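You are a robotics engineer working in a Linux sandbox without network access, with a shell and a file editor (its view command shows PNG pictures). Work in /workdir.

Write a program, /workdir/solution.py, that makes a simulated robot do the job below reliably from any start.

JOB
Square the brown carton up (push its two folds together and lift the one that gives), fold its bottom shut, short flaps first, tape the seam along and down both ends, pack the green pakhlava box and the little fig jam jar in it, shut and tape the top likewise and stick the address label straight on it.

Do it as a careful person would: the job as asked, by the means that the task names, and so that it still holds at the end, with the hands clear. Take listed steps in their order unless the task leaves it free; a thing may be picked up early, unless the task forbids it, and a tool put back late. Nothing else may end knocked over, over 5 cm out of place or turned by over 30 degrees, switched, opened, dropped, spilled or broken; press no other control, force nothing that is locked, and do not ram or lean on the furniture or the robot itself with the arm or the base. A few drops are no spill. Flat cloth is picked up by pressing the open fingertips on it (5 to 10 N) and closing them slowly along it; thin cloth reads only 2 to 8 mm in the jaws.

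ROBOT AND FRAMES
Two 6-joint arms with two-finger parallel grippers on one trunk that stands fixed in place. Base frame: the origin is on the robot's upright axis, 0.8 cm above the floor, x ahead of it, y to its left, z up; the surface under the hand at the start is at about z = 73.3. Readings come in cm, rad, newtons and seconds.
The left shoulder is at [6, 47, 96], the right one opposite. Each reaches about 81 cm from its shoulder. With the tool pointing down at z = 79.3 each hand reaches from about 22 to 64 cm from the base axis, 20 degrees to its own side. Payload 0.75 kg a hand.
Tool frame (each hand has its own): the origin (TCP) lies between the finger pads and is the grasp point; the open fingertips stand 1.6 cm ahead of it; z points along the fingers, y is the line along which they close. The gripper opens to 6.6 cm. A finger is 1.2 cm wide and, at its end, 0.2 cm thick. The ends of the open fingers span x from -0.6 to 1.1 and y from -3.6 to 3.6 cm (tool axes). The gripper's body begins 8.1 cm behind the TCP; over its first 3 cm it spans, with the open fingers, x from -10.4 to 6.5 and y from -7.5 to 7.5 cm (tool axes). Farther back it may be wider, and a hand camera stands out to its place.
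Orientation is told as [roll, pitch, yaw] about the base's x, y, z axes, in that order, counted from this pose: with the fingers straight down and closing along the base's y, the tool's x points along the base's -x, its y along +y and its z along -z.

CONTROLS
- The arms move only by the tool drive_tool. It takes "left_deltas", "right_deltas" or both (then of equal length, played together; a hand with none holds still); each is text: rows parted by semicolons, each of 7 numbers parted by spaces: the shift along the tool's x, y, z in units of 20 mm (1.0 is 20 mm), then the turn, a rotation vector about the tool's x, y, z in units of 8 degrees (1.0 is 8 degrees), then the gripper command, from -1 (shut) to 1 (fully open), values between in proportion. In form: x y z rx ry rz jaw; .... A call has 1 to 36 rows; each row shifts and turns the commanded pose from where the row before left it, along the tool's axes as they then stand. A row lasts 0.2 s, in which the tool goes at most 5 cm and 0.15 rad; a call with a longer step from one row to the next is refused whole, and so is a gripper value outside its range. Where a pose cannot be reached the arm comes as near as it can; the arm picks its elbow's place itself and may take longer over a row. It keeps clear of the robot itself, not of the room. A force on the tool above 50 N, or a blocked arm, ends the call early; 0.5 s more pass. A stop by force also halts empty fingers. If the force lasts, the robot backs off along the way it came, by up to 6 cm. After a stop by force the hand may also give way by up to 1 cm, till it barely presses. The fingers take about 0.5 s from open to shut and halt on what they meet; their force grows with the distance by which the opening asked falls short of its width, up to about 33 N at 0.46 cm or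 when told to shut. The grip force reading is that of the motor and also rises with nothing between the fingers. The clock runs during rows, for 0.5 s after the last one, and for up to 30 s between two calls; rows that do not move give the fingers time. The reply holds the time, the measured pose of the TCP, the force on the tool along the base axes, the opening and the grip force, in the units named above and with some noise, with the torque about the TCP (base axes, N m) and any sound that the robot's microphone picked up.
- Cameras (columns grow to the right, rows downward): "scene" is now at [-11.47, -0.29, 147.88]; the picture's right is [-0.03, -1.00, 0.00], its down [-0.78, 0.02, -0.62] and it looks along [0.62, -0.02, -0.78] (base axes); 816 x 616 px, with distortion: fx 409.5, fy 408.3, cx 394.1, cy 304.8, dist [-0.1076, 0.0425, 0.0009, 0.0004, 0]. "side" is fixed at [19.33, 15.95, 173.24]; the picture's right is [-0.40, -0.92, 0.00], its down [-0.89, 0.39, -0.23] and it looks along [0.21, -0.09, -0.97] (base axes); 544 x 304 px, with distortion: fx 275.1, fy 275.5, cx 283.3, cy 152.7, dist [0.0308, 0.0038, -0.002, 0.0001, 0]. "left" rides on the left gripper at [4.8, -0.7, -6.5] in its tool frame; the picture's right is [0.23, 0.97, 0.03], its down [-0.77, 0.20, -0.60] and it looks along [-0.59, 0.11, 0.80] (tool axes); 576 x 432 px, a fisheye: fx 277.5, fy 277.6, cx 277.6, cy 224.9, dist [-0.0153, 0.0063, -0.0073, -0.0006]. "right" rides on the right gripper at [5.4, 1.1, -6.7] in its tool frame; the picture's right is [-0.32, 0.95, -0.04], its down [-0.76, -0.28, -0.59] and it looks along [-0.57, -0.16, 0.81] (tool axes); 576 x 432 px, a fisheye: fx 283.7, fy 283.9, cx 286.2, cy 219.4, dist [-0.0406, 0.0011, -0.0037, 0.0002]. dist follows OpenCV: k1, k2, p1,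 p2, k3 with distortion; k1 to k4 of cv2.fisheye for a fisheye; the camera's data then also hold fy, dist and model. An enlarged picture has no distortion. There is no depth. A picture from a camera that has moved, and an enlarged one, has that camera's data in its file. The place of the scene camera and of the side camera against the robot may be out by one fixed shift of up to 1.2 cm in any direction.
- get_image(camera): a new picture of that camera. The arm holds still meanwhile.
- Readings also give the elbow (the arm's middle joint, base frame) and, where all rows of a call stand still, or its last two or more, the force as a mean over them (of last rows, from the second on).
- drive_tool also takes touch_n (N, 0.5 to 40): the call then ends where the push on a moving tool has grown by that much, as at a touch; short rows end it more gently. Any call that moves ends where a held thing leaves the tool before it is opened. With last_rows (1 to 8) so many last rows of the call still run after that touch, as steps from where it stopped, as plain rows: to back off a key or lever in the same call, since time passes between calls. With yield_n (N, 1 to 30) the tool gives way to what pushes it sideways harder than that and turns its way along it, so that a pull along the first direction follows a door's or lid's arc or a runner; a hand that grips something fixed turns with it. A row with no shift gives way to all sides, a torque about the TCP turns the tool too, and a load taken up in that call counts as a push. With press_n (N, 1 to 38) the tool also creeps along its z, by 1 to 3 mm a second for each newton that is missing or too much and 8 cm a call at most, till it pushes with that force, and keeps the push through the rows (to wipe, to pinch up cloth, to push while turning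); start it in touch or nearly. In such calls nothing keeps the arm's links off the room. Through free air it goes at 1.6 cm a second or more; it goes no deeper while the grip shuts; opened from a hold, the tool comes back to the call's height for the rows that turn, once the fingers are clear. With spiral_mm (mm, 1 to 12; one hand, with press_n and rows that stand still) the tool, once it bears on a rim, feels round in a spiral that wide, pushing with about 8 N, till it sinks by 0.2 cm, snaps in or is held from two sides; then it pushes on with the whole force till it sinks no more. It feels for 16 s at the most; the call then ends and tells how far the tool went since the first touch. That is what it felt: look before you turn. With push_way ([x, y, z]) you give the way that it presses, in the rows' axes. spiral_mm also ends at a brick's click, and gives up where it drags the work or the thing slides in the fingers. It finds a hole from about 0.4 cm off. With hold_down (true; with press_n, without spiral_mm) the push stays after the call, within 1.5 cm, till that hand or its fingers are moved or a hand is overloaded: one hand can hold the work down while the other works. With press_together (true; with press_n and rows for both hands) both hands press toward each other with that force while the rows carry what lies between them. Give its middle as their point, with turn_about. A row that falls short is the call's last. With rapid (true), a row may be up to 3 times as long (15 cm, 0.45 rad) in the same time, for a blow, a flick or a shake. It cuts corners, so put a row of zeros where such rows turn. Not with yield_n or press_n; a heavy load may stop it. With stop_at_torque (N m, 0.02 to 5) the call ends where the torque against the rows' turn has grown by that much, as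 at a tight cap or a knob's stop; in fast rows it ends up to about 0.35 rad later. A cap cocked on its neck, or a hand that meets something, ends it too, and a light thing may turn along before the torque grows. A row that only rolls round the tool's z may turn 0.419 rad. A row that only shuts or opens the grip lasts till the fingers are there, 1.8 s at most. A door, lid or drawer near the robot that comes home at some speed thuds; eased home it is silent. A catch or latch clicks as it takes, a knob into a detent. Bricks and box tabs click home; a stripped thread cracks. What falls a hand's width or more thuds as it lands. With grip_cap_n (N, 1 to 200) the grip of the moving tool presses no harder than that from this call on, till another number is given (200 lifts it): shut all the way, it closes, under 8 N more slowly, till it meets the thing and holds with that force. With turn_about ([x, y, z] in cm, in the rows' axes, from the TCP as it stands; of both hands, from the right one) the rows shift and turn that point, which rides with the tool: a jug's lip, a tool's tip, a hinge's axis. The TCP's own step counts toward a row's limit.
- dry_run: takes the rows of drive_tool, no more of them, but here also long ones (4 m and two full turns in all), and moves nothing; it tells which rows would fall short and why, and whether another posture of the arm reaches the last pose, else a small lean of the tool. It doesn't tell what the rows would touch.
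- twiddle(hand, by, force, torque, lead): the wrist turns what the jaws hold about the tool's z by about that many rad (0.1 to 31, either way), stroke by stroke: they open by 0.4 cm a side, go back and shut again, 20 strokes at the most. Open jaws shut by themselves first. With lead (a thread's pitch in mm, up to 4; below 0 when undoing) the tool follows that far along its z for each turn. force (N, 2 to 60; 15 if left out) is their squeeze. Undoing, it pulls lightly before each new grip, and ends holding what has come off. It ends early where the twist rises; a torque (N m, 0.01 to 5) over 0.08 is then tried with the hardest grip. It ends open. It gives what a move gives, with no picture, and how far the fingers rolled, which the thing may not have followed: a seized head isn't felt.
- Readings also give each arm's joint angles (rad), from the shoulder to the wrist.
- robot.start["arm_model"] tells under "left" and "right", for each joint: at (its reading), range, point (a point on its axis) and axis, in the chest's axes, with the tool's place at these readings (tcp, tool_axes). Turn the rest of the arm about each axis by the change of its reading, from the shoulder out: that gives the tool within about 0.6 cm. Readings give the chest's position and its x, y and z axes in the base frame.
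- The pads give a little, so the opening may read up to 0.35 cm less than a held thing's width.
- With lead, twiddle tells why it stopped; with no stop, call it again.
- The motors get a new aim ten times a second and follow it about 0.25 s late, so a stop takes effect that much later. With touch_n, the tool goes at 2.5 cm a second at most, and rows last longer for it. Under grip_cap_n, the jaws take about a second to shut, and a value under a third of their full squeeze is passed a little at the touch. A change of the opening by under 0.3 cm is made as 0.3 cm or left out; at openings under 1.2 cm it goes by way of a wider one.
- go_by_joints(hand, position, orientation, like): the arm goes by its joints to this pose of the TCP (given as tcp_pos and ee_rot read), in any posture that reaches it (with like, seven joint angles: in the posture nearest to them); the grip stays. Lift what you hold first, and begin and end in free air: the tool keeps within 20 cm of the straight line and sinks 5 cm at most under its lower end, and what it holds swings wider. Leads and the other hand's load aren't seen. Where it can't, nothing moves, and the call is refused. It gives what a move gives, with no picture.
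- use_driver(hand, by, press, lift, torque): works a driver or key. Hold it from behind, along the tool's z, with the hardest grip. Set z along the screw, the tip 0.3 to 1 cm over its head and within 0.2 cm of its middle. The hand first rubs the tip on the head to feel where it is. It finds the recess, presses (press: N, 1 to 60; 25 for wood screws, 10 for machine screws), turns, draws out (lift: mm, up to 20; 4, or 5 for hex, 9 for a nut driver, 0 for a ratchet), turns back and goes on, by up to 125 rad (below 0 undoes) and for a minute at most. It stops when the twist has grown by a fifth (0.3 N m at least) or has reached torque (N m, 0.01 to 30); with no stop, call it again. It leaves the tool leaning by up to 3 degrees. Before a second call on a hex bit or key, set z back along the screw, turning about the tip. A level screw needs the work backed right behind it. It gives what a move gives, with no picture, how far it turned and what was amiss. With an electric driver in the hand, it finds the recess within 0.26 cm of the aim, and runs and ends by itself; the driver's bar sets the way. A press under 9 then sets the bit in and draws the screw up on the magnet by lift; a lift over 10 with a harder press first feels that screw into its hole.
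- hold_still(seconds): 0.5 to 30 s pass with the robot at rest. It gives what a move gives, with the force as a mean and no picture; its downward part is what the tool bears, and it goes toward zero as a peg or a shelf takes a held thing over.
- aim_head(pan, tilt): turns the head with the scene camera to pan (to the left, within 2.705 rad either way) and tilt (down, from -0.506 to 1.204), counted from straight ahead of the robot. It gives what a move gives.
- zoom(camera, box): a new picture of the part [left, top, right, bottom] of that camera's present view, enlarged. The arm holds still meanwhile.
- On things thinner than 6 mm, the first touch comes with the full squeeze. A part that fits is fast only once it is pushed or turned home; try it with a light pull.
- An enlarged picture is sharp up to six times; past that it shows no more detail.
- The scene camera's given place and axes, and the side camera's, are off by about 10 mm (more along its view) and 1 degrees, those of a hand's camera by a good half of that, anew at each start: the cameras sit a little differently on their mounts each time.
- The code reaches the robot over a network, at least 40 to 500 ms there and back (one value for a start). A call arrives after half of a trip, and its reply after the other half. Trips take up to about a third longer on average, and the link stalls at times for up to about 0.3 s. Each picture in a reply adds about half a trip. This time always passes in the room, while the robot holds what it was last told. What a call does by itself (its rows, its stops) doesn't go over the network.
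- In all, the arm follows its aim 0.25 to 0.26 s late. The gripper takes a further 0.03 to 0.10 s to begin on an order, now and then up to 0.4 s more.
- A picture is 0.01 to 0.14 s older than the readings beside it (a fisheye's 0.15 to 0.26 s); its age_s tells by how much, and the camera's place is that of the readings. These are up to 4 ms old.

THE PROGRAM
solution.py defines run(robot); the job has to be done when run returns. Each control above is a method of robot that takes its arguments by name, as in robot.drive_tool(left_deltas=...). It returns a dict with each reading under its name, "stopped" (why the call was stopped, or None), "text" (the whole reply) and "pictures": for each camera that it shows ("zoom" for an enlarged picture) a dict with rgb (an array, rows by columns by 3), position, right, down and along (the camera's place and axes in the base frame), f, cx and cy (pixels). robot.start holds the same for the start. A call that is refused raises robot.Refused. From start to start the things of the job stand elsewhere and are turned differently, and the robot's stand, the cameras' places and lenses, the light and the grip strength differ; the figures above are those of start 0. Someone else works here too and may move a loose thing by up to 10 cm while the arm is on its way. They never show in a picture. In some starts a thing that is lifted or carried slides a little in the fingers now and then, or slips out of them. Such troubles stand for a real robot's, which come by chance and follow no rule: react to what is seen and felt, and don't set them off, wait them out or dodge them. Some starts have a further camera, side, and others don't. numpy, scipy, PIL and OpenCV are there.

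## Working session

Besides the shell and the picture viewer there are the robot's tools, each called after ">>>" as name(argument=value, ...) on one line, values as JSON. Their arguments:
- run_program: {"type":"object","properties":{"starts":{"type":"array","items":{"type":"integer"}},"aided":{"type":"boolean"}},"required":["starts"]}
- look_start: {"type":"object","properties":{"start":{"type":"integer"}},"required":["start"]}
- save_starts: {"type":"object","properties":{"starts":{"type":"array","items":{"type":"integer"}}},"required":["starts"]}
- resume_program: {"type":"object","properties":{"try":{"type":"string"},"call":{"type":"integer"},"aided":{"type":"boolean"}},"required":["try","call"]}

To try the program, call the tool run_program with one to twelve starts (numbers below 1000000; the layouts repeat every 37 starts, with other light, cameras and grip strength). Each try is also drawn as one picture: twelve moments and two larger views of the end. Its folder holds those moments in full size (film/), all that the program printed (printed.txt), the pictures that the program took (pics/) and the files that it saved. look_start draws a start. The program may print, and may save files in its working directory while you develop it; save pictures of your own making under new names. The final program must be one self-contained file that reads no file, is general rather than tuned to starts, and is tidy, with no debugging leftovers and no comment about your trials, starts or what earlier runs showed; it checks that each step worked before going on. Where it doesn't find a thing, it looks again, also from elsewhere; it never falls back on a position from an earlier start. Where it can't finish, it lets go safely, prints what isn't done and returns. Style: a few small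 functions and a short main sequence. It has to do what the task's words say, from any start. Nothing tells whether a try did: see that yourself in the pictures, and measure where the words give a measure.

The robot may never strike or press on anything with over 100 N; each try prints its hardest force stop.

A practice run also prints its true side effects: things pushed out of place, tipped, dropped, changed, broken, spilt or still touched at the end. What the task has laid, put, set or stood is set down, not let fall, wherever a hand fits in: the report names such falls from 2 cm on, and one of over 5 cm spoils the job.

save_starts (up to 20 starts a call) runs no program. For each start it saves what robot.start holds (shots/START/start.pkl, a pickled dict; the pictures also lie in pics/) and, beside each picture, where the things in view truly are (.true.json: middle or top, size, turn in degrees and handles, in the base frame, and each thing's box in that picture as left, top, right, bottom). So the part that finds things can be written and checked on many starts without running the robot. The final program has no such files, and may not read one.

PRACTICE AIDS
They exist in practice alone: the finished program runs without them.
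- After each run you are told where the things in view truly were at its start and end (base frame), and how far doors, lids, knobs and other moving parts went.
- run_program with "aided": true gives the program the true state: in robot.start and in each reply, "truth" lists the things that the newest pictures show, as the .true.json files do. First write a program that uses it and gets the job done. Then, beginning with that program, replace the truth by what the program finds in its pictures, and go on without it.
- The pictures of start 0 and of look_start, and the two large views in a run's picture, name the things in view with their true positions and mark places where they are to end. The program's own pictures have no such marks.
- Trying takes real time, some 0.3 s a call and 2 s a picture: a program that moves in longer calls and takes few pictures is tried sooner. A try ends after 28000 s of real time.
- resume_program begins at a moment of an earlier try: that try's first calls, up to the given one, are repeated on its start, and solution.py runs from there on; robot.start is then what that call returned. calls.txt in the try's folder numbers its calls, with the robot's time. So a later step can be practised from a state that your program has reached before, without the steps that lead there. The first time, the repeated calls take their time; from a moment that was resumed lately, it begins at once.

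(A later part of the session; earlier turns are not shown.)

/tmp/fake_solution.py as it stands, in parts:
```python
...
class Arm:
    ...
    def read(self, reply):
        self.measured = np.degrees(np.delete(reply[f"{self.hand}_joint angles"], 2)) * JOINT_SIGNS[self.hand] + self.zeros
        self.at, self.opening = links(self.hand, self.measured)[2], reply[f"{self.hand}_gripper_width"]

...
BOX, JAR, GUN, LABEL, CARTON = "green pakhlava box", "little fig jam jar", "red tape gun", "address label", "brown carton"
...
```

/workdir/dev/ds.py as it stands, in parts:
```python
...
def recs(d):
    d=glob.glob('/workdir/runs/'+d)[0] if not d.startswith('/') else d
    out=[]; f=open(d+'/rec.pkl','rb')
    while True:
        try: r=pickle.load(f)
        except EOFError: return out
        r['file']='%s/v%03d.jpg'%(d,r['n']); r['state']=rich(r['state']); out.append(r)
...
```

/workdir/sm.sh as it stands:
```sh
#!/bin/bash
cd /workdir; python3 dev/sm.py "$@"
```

```bash
cd /workdir && ./sm.sh 088 t | cut -c1-260
```

```text
== 088_start0 work 43.0,-14.0/-59 pack 35.8,-2.0/-59 edge 25.9,-5.0/-1 table 73.26 | q b1.7 j1.61 l1.54 g1.17 c1.01 tape 0.18 err b0.7 j0.5 l0.6 g1.2 c4.7
   views t1@93 carton s 0.57; t3@205 carton s 0.6
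   moved t2@195 carton -1.4,-4.7/0
    LABEL 0.7,-0.1,-1.0 0.93; label: DONE 372 t=1071
    btape -3.4,-1.8,0.7/72 [12.3,-4.1] RR[11.6,-0.9] RRRR[2.4,1.0] RRRR[-11.4,0.4] R[-13.4,-2.7] R[-13.4,-4.6] [-13.2,-4.5] S[-13.0,-4.2] [-0.6,7.2]
    ttape -3.3,-1.8,0.7/72 [12.3,-4.2] RR[11.7,-1.2] RRRR[2.7,1.3] RRRRR[-11.6,0.6] R[-13.0,-2.2] [-12.9,-3.1] R[-13.0,-3.8] S[-12.9,-3.5] [-0.6,7.8]
== 088_start1 work 38.5,-16.0/-56 pack 31.8,-6.1/-56 edge 26.7,-5.0/5 table 73.85 | q b1.69 j1.4 l1.57 g0.92 c0.95 tape 0.22 err b0.2 j0.2 l0.4 g0.9 c4.8
   views t1@92 carton s 0.25; btape@235 gun s 0.74; btape@237 gun s 0.82; btape@239 gun r 0.17; t3@333 carton s 0.64
   moved btape@183 carton 2.0,2.2/8; btape@220 carton 2.6,2.3/11; btape@273 carton 2.5,1.5/11; btape@310 carton 2.0,1.6/8; t2@322 carton -1.4,-4.6/-2; jar@372 jar -2.8,2.0/0
    no tape at -11; btape: RETRY the tape does not run down both ends; no tape at -11; btape: RETRY the tape does not run down both ends; btape: RETRY the red tape gun is not to be seen; no tape at -11; btape: RETRY the tape does not run down both ends; LABEL 
    btape -3.7,-1.8,1.0/69 [12.1,-4.2] RR[10.8,-1.0] RRRR[2.3,0.8] RRRR[-12.1,-0.5] [-12.5,-2.8] [-11.6,-4.0] [-11.8,-4.2] S[-10.8,-4.0] [-0.8,7.3]
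    btape -3.4,-1.8,0.9/65 R[12.4,-4.3] R[10.9,-1.3] RRR[2.8,1.0] RRRR[-11.6,-0.3] [-12.3,-2.4] [-11.3,-3.6] [-11.4,-4.0] S[-10.3,-3.7] [-0.3,7.4]
    btape -2.8,-1.8,0.8/51 R[12.7,-4.5] R[11.6,-1.5] RR[3.8,1.2] RRRR[-12.1,-0.7] R[-12.3,-2.1] [-11.7,-4.0] [-11.3,-3.7] S[-10.7,-3.6] [-0.3,7.5]
    btape -3.7,-1.8,0.8/62 R[12.3,-4.2] R[10.5,-1.3] RRR[2.4,1.0] RRRR[-12.3,-0.4] [-12.7,-2.2] R[-11.7,-3.8] [-11.9,-3.9] S[-10.8,-3.9] [-0.7,7.4]
    ttape -3.5,-1.8,1.2/66 [12.2,-4.1] RR[11.0,-0.8] RRRR[2.5,1.1] RRRR[-12.0,-0.6] R[-12.5,-2.1] [-12.2,-3.7] R[-11.9,-3.9] S[-11.0,-3.7] [-0.7,7.5]
== 088_start6 work 43.0,-14.0/-59 pack 35.8,-2.0/-59 edge 29.4,-5.0/7 table 73.06 | q b1.41 j1.38 l1.11 g1.1 c0.96 tape 0.23 err b1.4 j1.4 l39.8 g2.5 c5.0
   views t1@93 carton s 0.62; t3@205 carton s 0.63
   moved t2@195 carton -1.3,-4.6/-1
    LABEL 1.7,-1.5,21.7 0.81; label: RETRY the label is askew; LABEL 1.2,-1.3,11.4 0.74; label: RETRY the label is askew; LABEL 1.2,-1.3,11.3 0.74; label: RETRY the label is askew; LABEL 1.0,-1.3,11.9 0.73; label: RETRY the label is askew; LABEL 1.0,-1.2,11.7 
    btape -3.9,-1.8,0.7/64 [11.9,-4.3] RR[9.9,-1.4] RRR[2.3,1.1] RRRR[-13.9,-1.7] R[-12.3,-2.7] R[-12.3,-3.6] [-12.0,-4.1] S[-11.9,-3.7] [-0.9,7.3]
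    ttape -3.2,-1.8,0.9/66 [12.1,-4.4] RR[10.4,-0.9] RRR[2.3,1.3] RRRRR[-14.0,-1.9] R[-12.2,-2.0] R[-12.3,-3.4] [-12.3,-3.6] S[-12.0,-3.3] [-0.9,7.7]
== 088_start9 work 43.0,-14.0/-59 pack 35.8,-2.0/-59 edge 23.6,-5.0/-2 table 73.48 | q b1.71 j1.84 l1.46 g0.97 c1.03 tape 0.23 err b0.7 j0.7 l1.4 g1.4 c4.5
   views t1@93 carton s 0.57; t3@202 carton s 0.66
   moved t2@192 carton -1.3,-4.7/-5
    LABEL -0.4,0.6,0.7 0.99; label: DONE 362 t=938
    btape -3.0,-1.8,1.4/73 R[12.6,-4.0] R[11.5,-0.9] RRRR[2.8,1.1] RRRR[-11.9,-0.4] R[-13.2,-2.4] R[-12.3,-3.8] [-12.0,-3.9] S[-11.8,-3.7] [-0.3,7.6]
    ttape -3.1,-1.8,1.6/72 R[12.7,-3.9] R[11.6,-0.8] RRR[3.2,1.3] RRRRR[-11.9,-0.1] R[-13.3,-2.0] R[-13.0,-3.5] S[-12.3,-3.6] [-0.2,8.0]
== 088_start17 work 40.0,-12.0/-56 pack 34.4,-3.7/-56 edge 21.9,-5.0/0 table 74.07 | q b1.66 j1.5 l1.57 g0.89 c1.0 tape 0.2 err b0.5 j0.6 l0.9 g0.9 c4.7
   views room@56 gun s 0.64; t1@95 carton s 0.56; btape@154 gun s 0.82; t3@206 carton s 0.61; ttape@323 gun s 0.8; ttape@351 gun s 0.56; ttape@363 gun s 0.72; ttape@391 gun s 0.75
   moved t2@196 carton -1.0,-4.6/-1
    no tape at -8; ttape: RETRY the tape does not cover the seam; LABEL -0.7,-0.3,2.0 0.99; label: DONE 420 t=1170
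    btape -3.2,-1.8,1.0/70 R[12.2,-4.1] R[10.9,-0.9] RRRR[2.3,1.2] RRRR[-12.1,0.4] R[-13.3,-2.3] [-12.2,-3.5] R[-12.3,-3.8] RS[-12.3,-3.5] [-0.9,7.6]
    ttape -3.1,-1.8,0.9/73 [12.4,-4.2] RR[11.3,-1.1] RR[3.0,0.9] RRR[-12.5,-1.6] SR[-13.0,-2.5] R[-12.1,-3.7] [-11.9,-4.1] S[-11.8,-3.7] [-0.2,7.4]
    ttape -3.0,-1.8,1.0/71 R[12.8,-4.0] R[11.5,-0.7] RRRR[3.1,1.5] RRRR[-11.8,0.4] R[-12.7,-1.6] R[-12.4,-3.2] R[-12.3,-3.2] S[-12.0,-2.8] [-0.1,8.2]
== 088_start19 work 43.0,-14.0/-59 pack 35.8,-2.0/-59 edge 22.7,-5.0/1 table 73.26 | q b1.61 j1.51 l1.4 g1.06 c0.73 tape 0.24 err b1.2 j1.5 l2.0 g1.8 c5.6
   views t3@282 carton s 0.54; jar@337 jar s 0.19; jar@338 jar l 1.51
   moved t1@93 carton 1.2,5.0/-0; btape@180 carton 2.4,2.4/11; btape@216 carton 3.0,2.4/10; btape@260 carton 2.5,1.3/6; t2@272 carton -1.2,-4.7/-1
    no tape at -11; btape: RETRY the tape does not run down both ends; no tape at -11; btape: RETRY the tape does not run down both ends; jar: RETRY stopped in row 5 (left hand): the held thing left the tool; LABEL -0.9,-0.3,1.1 0.99; label: DONE 461 t=1187
    btape -3.7,-1.8,0.7/66 R[12.1,-4.2] R[11.2,-1.4] RRR[2.4,0.9] RRRR[-11.6,0.3] [-12.6,-2.6] [-11.6,-4.0] [-11.6,-4.2] S[-10.6,-4.0] [-0.7,7.3]
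    btape -3.3,-1.8,0.6/69 R[12.6,-4.2] R[11.5,-1.4] RRR[2.5,1.1] RRRR[-9.4,0.3] R[-12.2,-2.3] [-11.1,-3.9] [-11.3,-4.1] S[-9.9,-4.0] [-0.3,7.3]
    btape -3.8,-1.8,0.6/71 R[12.5,-4.2] R[11.5,-1.2] RRRR[2.3,0.9] RRRRR[-11.7,-0.0] R[-12.2,-2.8] [-11.3,-4.1] [-11.4,-4.3] S[-10.5,-4.1] [-0.6,7.3]
    ttape -3.8,-1.8,1.4/70 [12.3,-4.3] RR[11.4,-1.0] RRRR[2.6,1.1] RRRRR[-11.9,0.1] R[-12.8,-2.2] [-12.1,-3.7] R[-12.0,-4.1] S[-12.0,-3.9] [-0.6,7.5]
```

```bash
cd /workdir && for s in 1 19; do sed -n '/STEP btape/,/RETRY/p' runs/088_start$s/log.txt | sed -n '/gun: grip/,/set_down/p' | grep -v travel | cut -c1-150 | sed 's/ roll:[0-9]*//; s/ w[0-9.]*//g' | head -19; done; cat > /tmp/t.py <<'E'
exec(open('/workdir/dev/ds.py').read())
for r in recs('088_start1'):
    if r['kind'].startswith('held'): print(r['n'], r['truth'].get(GUN)); break
E
python3 /tmp/t.py; ls shots/1/pics shots/19/pics | grep side
```

```text
  gun: grip -3.7,-1.8,1.0 dip 69
  . 160 settle:417 r e=-0.0,-0.1,-0.9 r2 F=-1,1,0
  . 161 settle:419 r e=-0.1,0.0,-0.6 r1 F=8,2,-5
  . 162 settle:417 l e=-0.2,0.0,-0.9 r1 F=1,-4,3
  . 163 settle:419 l e=-0.2,0.1,-0.7 r1 F=2,-5,-4
  . 165 lay_tape:1277 l e=0.1,0.6,-0.4 r2 F=-1,-1,26
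  . 166 l e=0.1,0.5,-0.3 r2 F=-5,8,24 r e=-0.2,0.1,-0.2 r1 F=10,-1,-5
    roller 12.1,-0.2,-4.2 q 13,-9,125,97,23,-104
  . 167 l e=0.1,0.6,-0.4 r2 F=-2,3,26 r e=-0.4,0.8,0.0 r3 F=6,-4,-10 heard: rip, rip
    roller 10.8,0.1,-1.0 q 14,-12,122,84,24,-89
  . 168 l e=0.1,0.5,-0.3 r1 F=1,-3,23 r e=-0.3,0.4,-0.4 r3 F=-3,-4,0 heard: rip, rip, rip, rip
    roller 2.3,-0.1,0.8 q 49,-16,121,-68,18,61
  . 169 lay_tape:1282 l e=-0.3,0.1,-0.4 r1 F=1,0,22
  . 170 l e=-0.2,0.1,-0.4 r1 F=-5,4,22 r e=-0.5,0.6,-0.1 r3 F=1,-10,2 heard: rip, rip, rip, rip
    roller -12.1,0.3,-0.5 q 91,24,90,-87,69,55
  . 171 l e=-0.4,0.2,-0.3 r1 F=-2,2,22 r e=0.4,-0.4,-0.4 r1 F=-3,18,-8
    roller -12.5,-0.1,-2.8 q 94,38,82,-90,77,49
  . 172 l e=-0.4,0.2,-0.3 r1 F=3,-3,22 r e=1.0,-0.7,-0.1 r2 F=-1,1,-0
    roller -11.6,-0.1,-4.0 q 94,39,83,-90,77,50
  gun: grip -3.7,-1.8,0.7 dip 66
  . 161 lay_tape:1277 l e=-0.4,0.4,-0.4 r2 F=2,-2,26
  . 162 l e=-0.4,0.4,-0.3 r2 F=-2,3,26 r e=-0.2,0.1,-0.2 r1 F=14,-1,-4 heard: rip
    roller 12.1,-0.2,-4.2 q 17,-1,115,88,15,-91
  . 163 l e=-0.4,0.4,-0.3 r2 F=2,0,27 r e=-0.4,0.6,-0.3 r2 F=6,-4,-9 heard: rip
    roller 11.2,-0.3,-1.4 q 18,-3,111,65,17,-68
  . 164 l e=-0.4,0.4,-0.4 r2 F=-3,3,24 r e=-0.3,0.5,-0.3 r2 F=-5,-6,2 heard: rip, rip, rip
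    roller 2.4,-0.0,0.9 q 48,-3,107,-62,23,55
  . 165 lay_tape:1282 l e=-0.2,0.0,-0.4 r1 F=8,-6,22
  . 166 l e=-0.2,0.0,-0.4 r1 F=-10,9,19 r e=-0.3,0.6,0.2 r2 F=-1,-13,3 heard: rip, rip, rip, rip
    roller -11.6,0.5,0.3 q 84,36,69,-83,69,43
  . 167 l e=-0.4,0.1,-0.4 r1 F=0,-0,22 r e=0.4,-0.3,-0.4 r1 F=-1,22,-8
    roller -12.6,-0.1,-2.6 q 86,52,56,-86,77,35
  . 168 l e=-0.4,0.1,-0.4 r1 F=6,-5,23 r e=1.1,-0.8,-0.3 r2 F=-2,5,-1
    roller -11.6,0.0,-4.0 q 86,53,57,-86,77,37
  . 169 l e=-0.3,0.1,-0.4 r1 F=3,-3,22 r e=0.7,-0.9,-0.3 r2 F=1,19,-6
    roller -11.6,-0.3,-4.2 q 81,33,76,-79,65,55
  . 170 l e=-0.3,0.1,-0.4 r1 F=3,-3,20 r e=1.2,-1.2,-0.3 r3 F=1,17,-6 heard: snap
    roller -10.6,-0.2,-4.0 q 78,27,82,-78,60,60
158 {'name': 'red tape gun', 'centre': [49.5, -30.9, 108.3], 'size': [30.7, 12.5, 5.8], 'yaw': -34.0, 'tilt': 95, 'foot_top_z': [91.7, 125.0], 'handles': [[46.4, -28.1, 116.8]]}
000_side.json
000_side.png
000_side.true.json
000_side.json
000_side.png
000_side.true.json
```

```bash
cd /workdir && sed -n '/STEP label/,$p' runs/088_start6/log.txt | cut -c1-150 | sed 's/ bb=90.*//; s/ tb=.*//' | head -42
```

```text
STEP label 350 t=908
  351 SEE label s q1.62 53.4,25.9,80.6/-96 d 0.0,-0.0,0.0/-0 v 100,100 err -1.1,0.7/0.7 
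  rooms to_label 5 10.5,8.0,5.2,3.3
  . 352 travel:395 l e=0.0,-0.3,-0.1 r0 F=2,-1,4 w3.1
  353 SEE label s q1.64 53.4,25.9,80.6/-96 d -0.0,0.0,0.0/0 v 100,100 err -1.1,0.7/0.8 
  . 354 take_label:1391 l e=-0.2,-0.2,-0.3 r0 F=-5,2,4 w3.1
  . 355 grip:424 l e=-0.1,-0.2,0.4 r1 F=-13,7,14 w0.2
  . 356 take_label:1394 l e=-0.1,-0.3,-0.5 r0 F=-1,0,-7 w0.0
  357 SEE carton s q1.41 42.7,-13.7,73.1/-54 d -0.0,-0.0,0.0/-0 v 90 err -0.3,0.6/2.0
  . 358 travel:395 l e=-0.2,-0.4,0.1 r0 F=-8,8,2 w0.0 r e=-0.1,0.2,0.0 r0 F=-9,-3,0 w3.2
  359 SEE carton s q1.32 42.8,-13.6,73.1/-54 d -0.0,0.1,0.0/-0 v 90 err -0.2,0.7/1.6
  . 360 stick_label:1404 l e=-0.1,-0.3,0.3 r0 F=-8,8,6 w0.0
  . 361 stick_label:1405 r e=-0.1,1.1,1.0 r1 F=3,5,17 w2.9
  . 362 stick_label:1407 l e=0.0,-0.2,-0.4 r0 F=8,-8,-6 w1.3
  . 363 stick_label:1408 r e=-0.2,0.1,0.1 r0 F=-2,-2,14 w2.9
  . 364 rise:963 l e=0.0,-0.2,-0.2 r0 F=8,-7,-5 w1.3 r e=-0.1,0.1,-0.1 r1 F=1,1,-4 w2.9
  . 365 travel:395 l e=-0.1,-0.1,-0.2 r1 F=7,-4,2 w1.3 r e=0.1,0.0,-0.1 r0 F=5,0,-0 w2.9
  366 SEE carton s q1.36 42.8,-13.6,73.1/-54 d -0.0,-0.1,0.0/0 v 90 err -0.3,0.8/1.9
  LABEL 1.7,-1.5,21.7 0.81
RETRY the label is askew
  . 368 rise:963 l e=0.0,0.0,-0.4 r0 F=0,-1,-6 w1.3
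  . 369 rise:963 r e=0.0,0.2,-0.1 r0 F=1,0,-4 w2.9
  370 SEE label s q1.11 53.3,25.9,80.6/-96 d 0.0,-0.1,0.0/1 v 100,100 err 10.7,38.3/30.4 
  rooms to_label 5 10.2,7.8,5.1,3.3
  . 371 travel:395 l e=-0.0,-0.4,-0.0 r0 F=3,-1,3 w2.9
  372 SEE label s q1.11 53.3,25.9,80.6/-96 d -0.0,0.0,0.0/-0 v 100,100 err 10.7,38.3/30.3 
  . 373 take_label:1391 l e=-0.3,-0.2,-0.2 r0 F=-4,1,5 w2.9
  . 374 grip:424 l e=-0.3,-0.2,-0.4 r1 F=-6,2,3 w0.0
  . 375 take_label:1394 l e=-0.2,-0.2,-0.3 r0 F=-1,-0,-6 w0.0
  376 SEE carton s q1.37 42.8,-13.7,73.1/-54 d 0.1,0.0,0.0/-0 v 90 err -0.2,0.7/1.7 bl=89
  . 377 travel:395 l e=-0.2,-0.3,0.0 r0 F=-7,7,3 w0.0 r e=-0.3,0.1,-0.0 r0 F=-10,-2,-0 w2.9
  378 SEE carton s q1.39 42.9,-13.7,73.1/-54 d 0.0,0.1,0.0/0 v 90 err -0.2,0.8/1.9
  . 379 stick_label:1404 l e=-0.2,-0.3,-0.0 r0 F=-6,6,4 w0.0
  . 380 stick_label:1405 r e=-0.1,0.2,0.4 r1 F=2,1,8 w2.9
  . 381 stick_label:1407 l e=-0.2,-0.3,-0.3 r0 F=9,-8,-6 w1.3
  . 382 stick_label:1408 r e=-0.0,0.1,0.3 r1 F=0,-1,16 w2.9
  . 383 rise:963 l e=0.0,-0.0,-0.0 r0 F=11,-7,-5 w1.3 r e=-0.1,0.2,-0.2 r0 F=1,2,-5 w2.9
  . 384 travel:395 l e=0.0,-0.4,-0.1 r0 F=7,-2,3 w1.3 r e=-0.0,-0.0,-0.1 r1 F=8,0,2 w2.9
  385 SEE carton s q1.41 42.9,-13.7,73.1/-54 d 0.0,-0.0,0.0/-0 v 90 err -0.2,0.6/1.7
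  LABEL 1.2,-1.3,11.4 0.74
RETRY the label is askew
  . 387 rise:963 l e=-0.0,-0.2,-0.2 r0 F=1,-1,-5 w1.3
```

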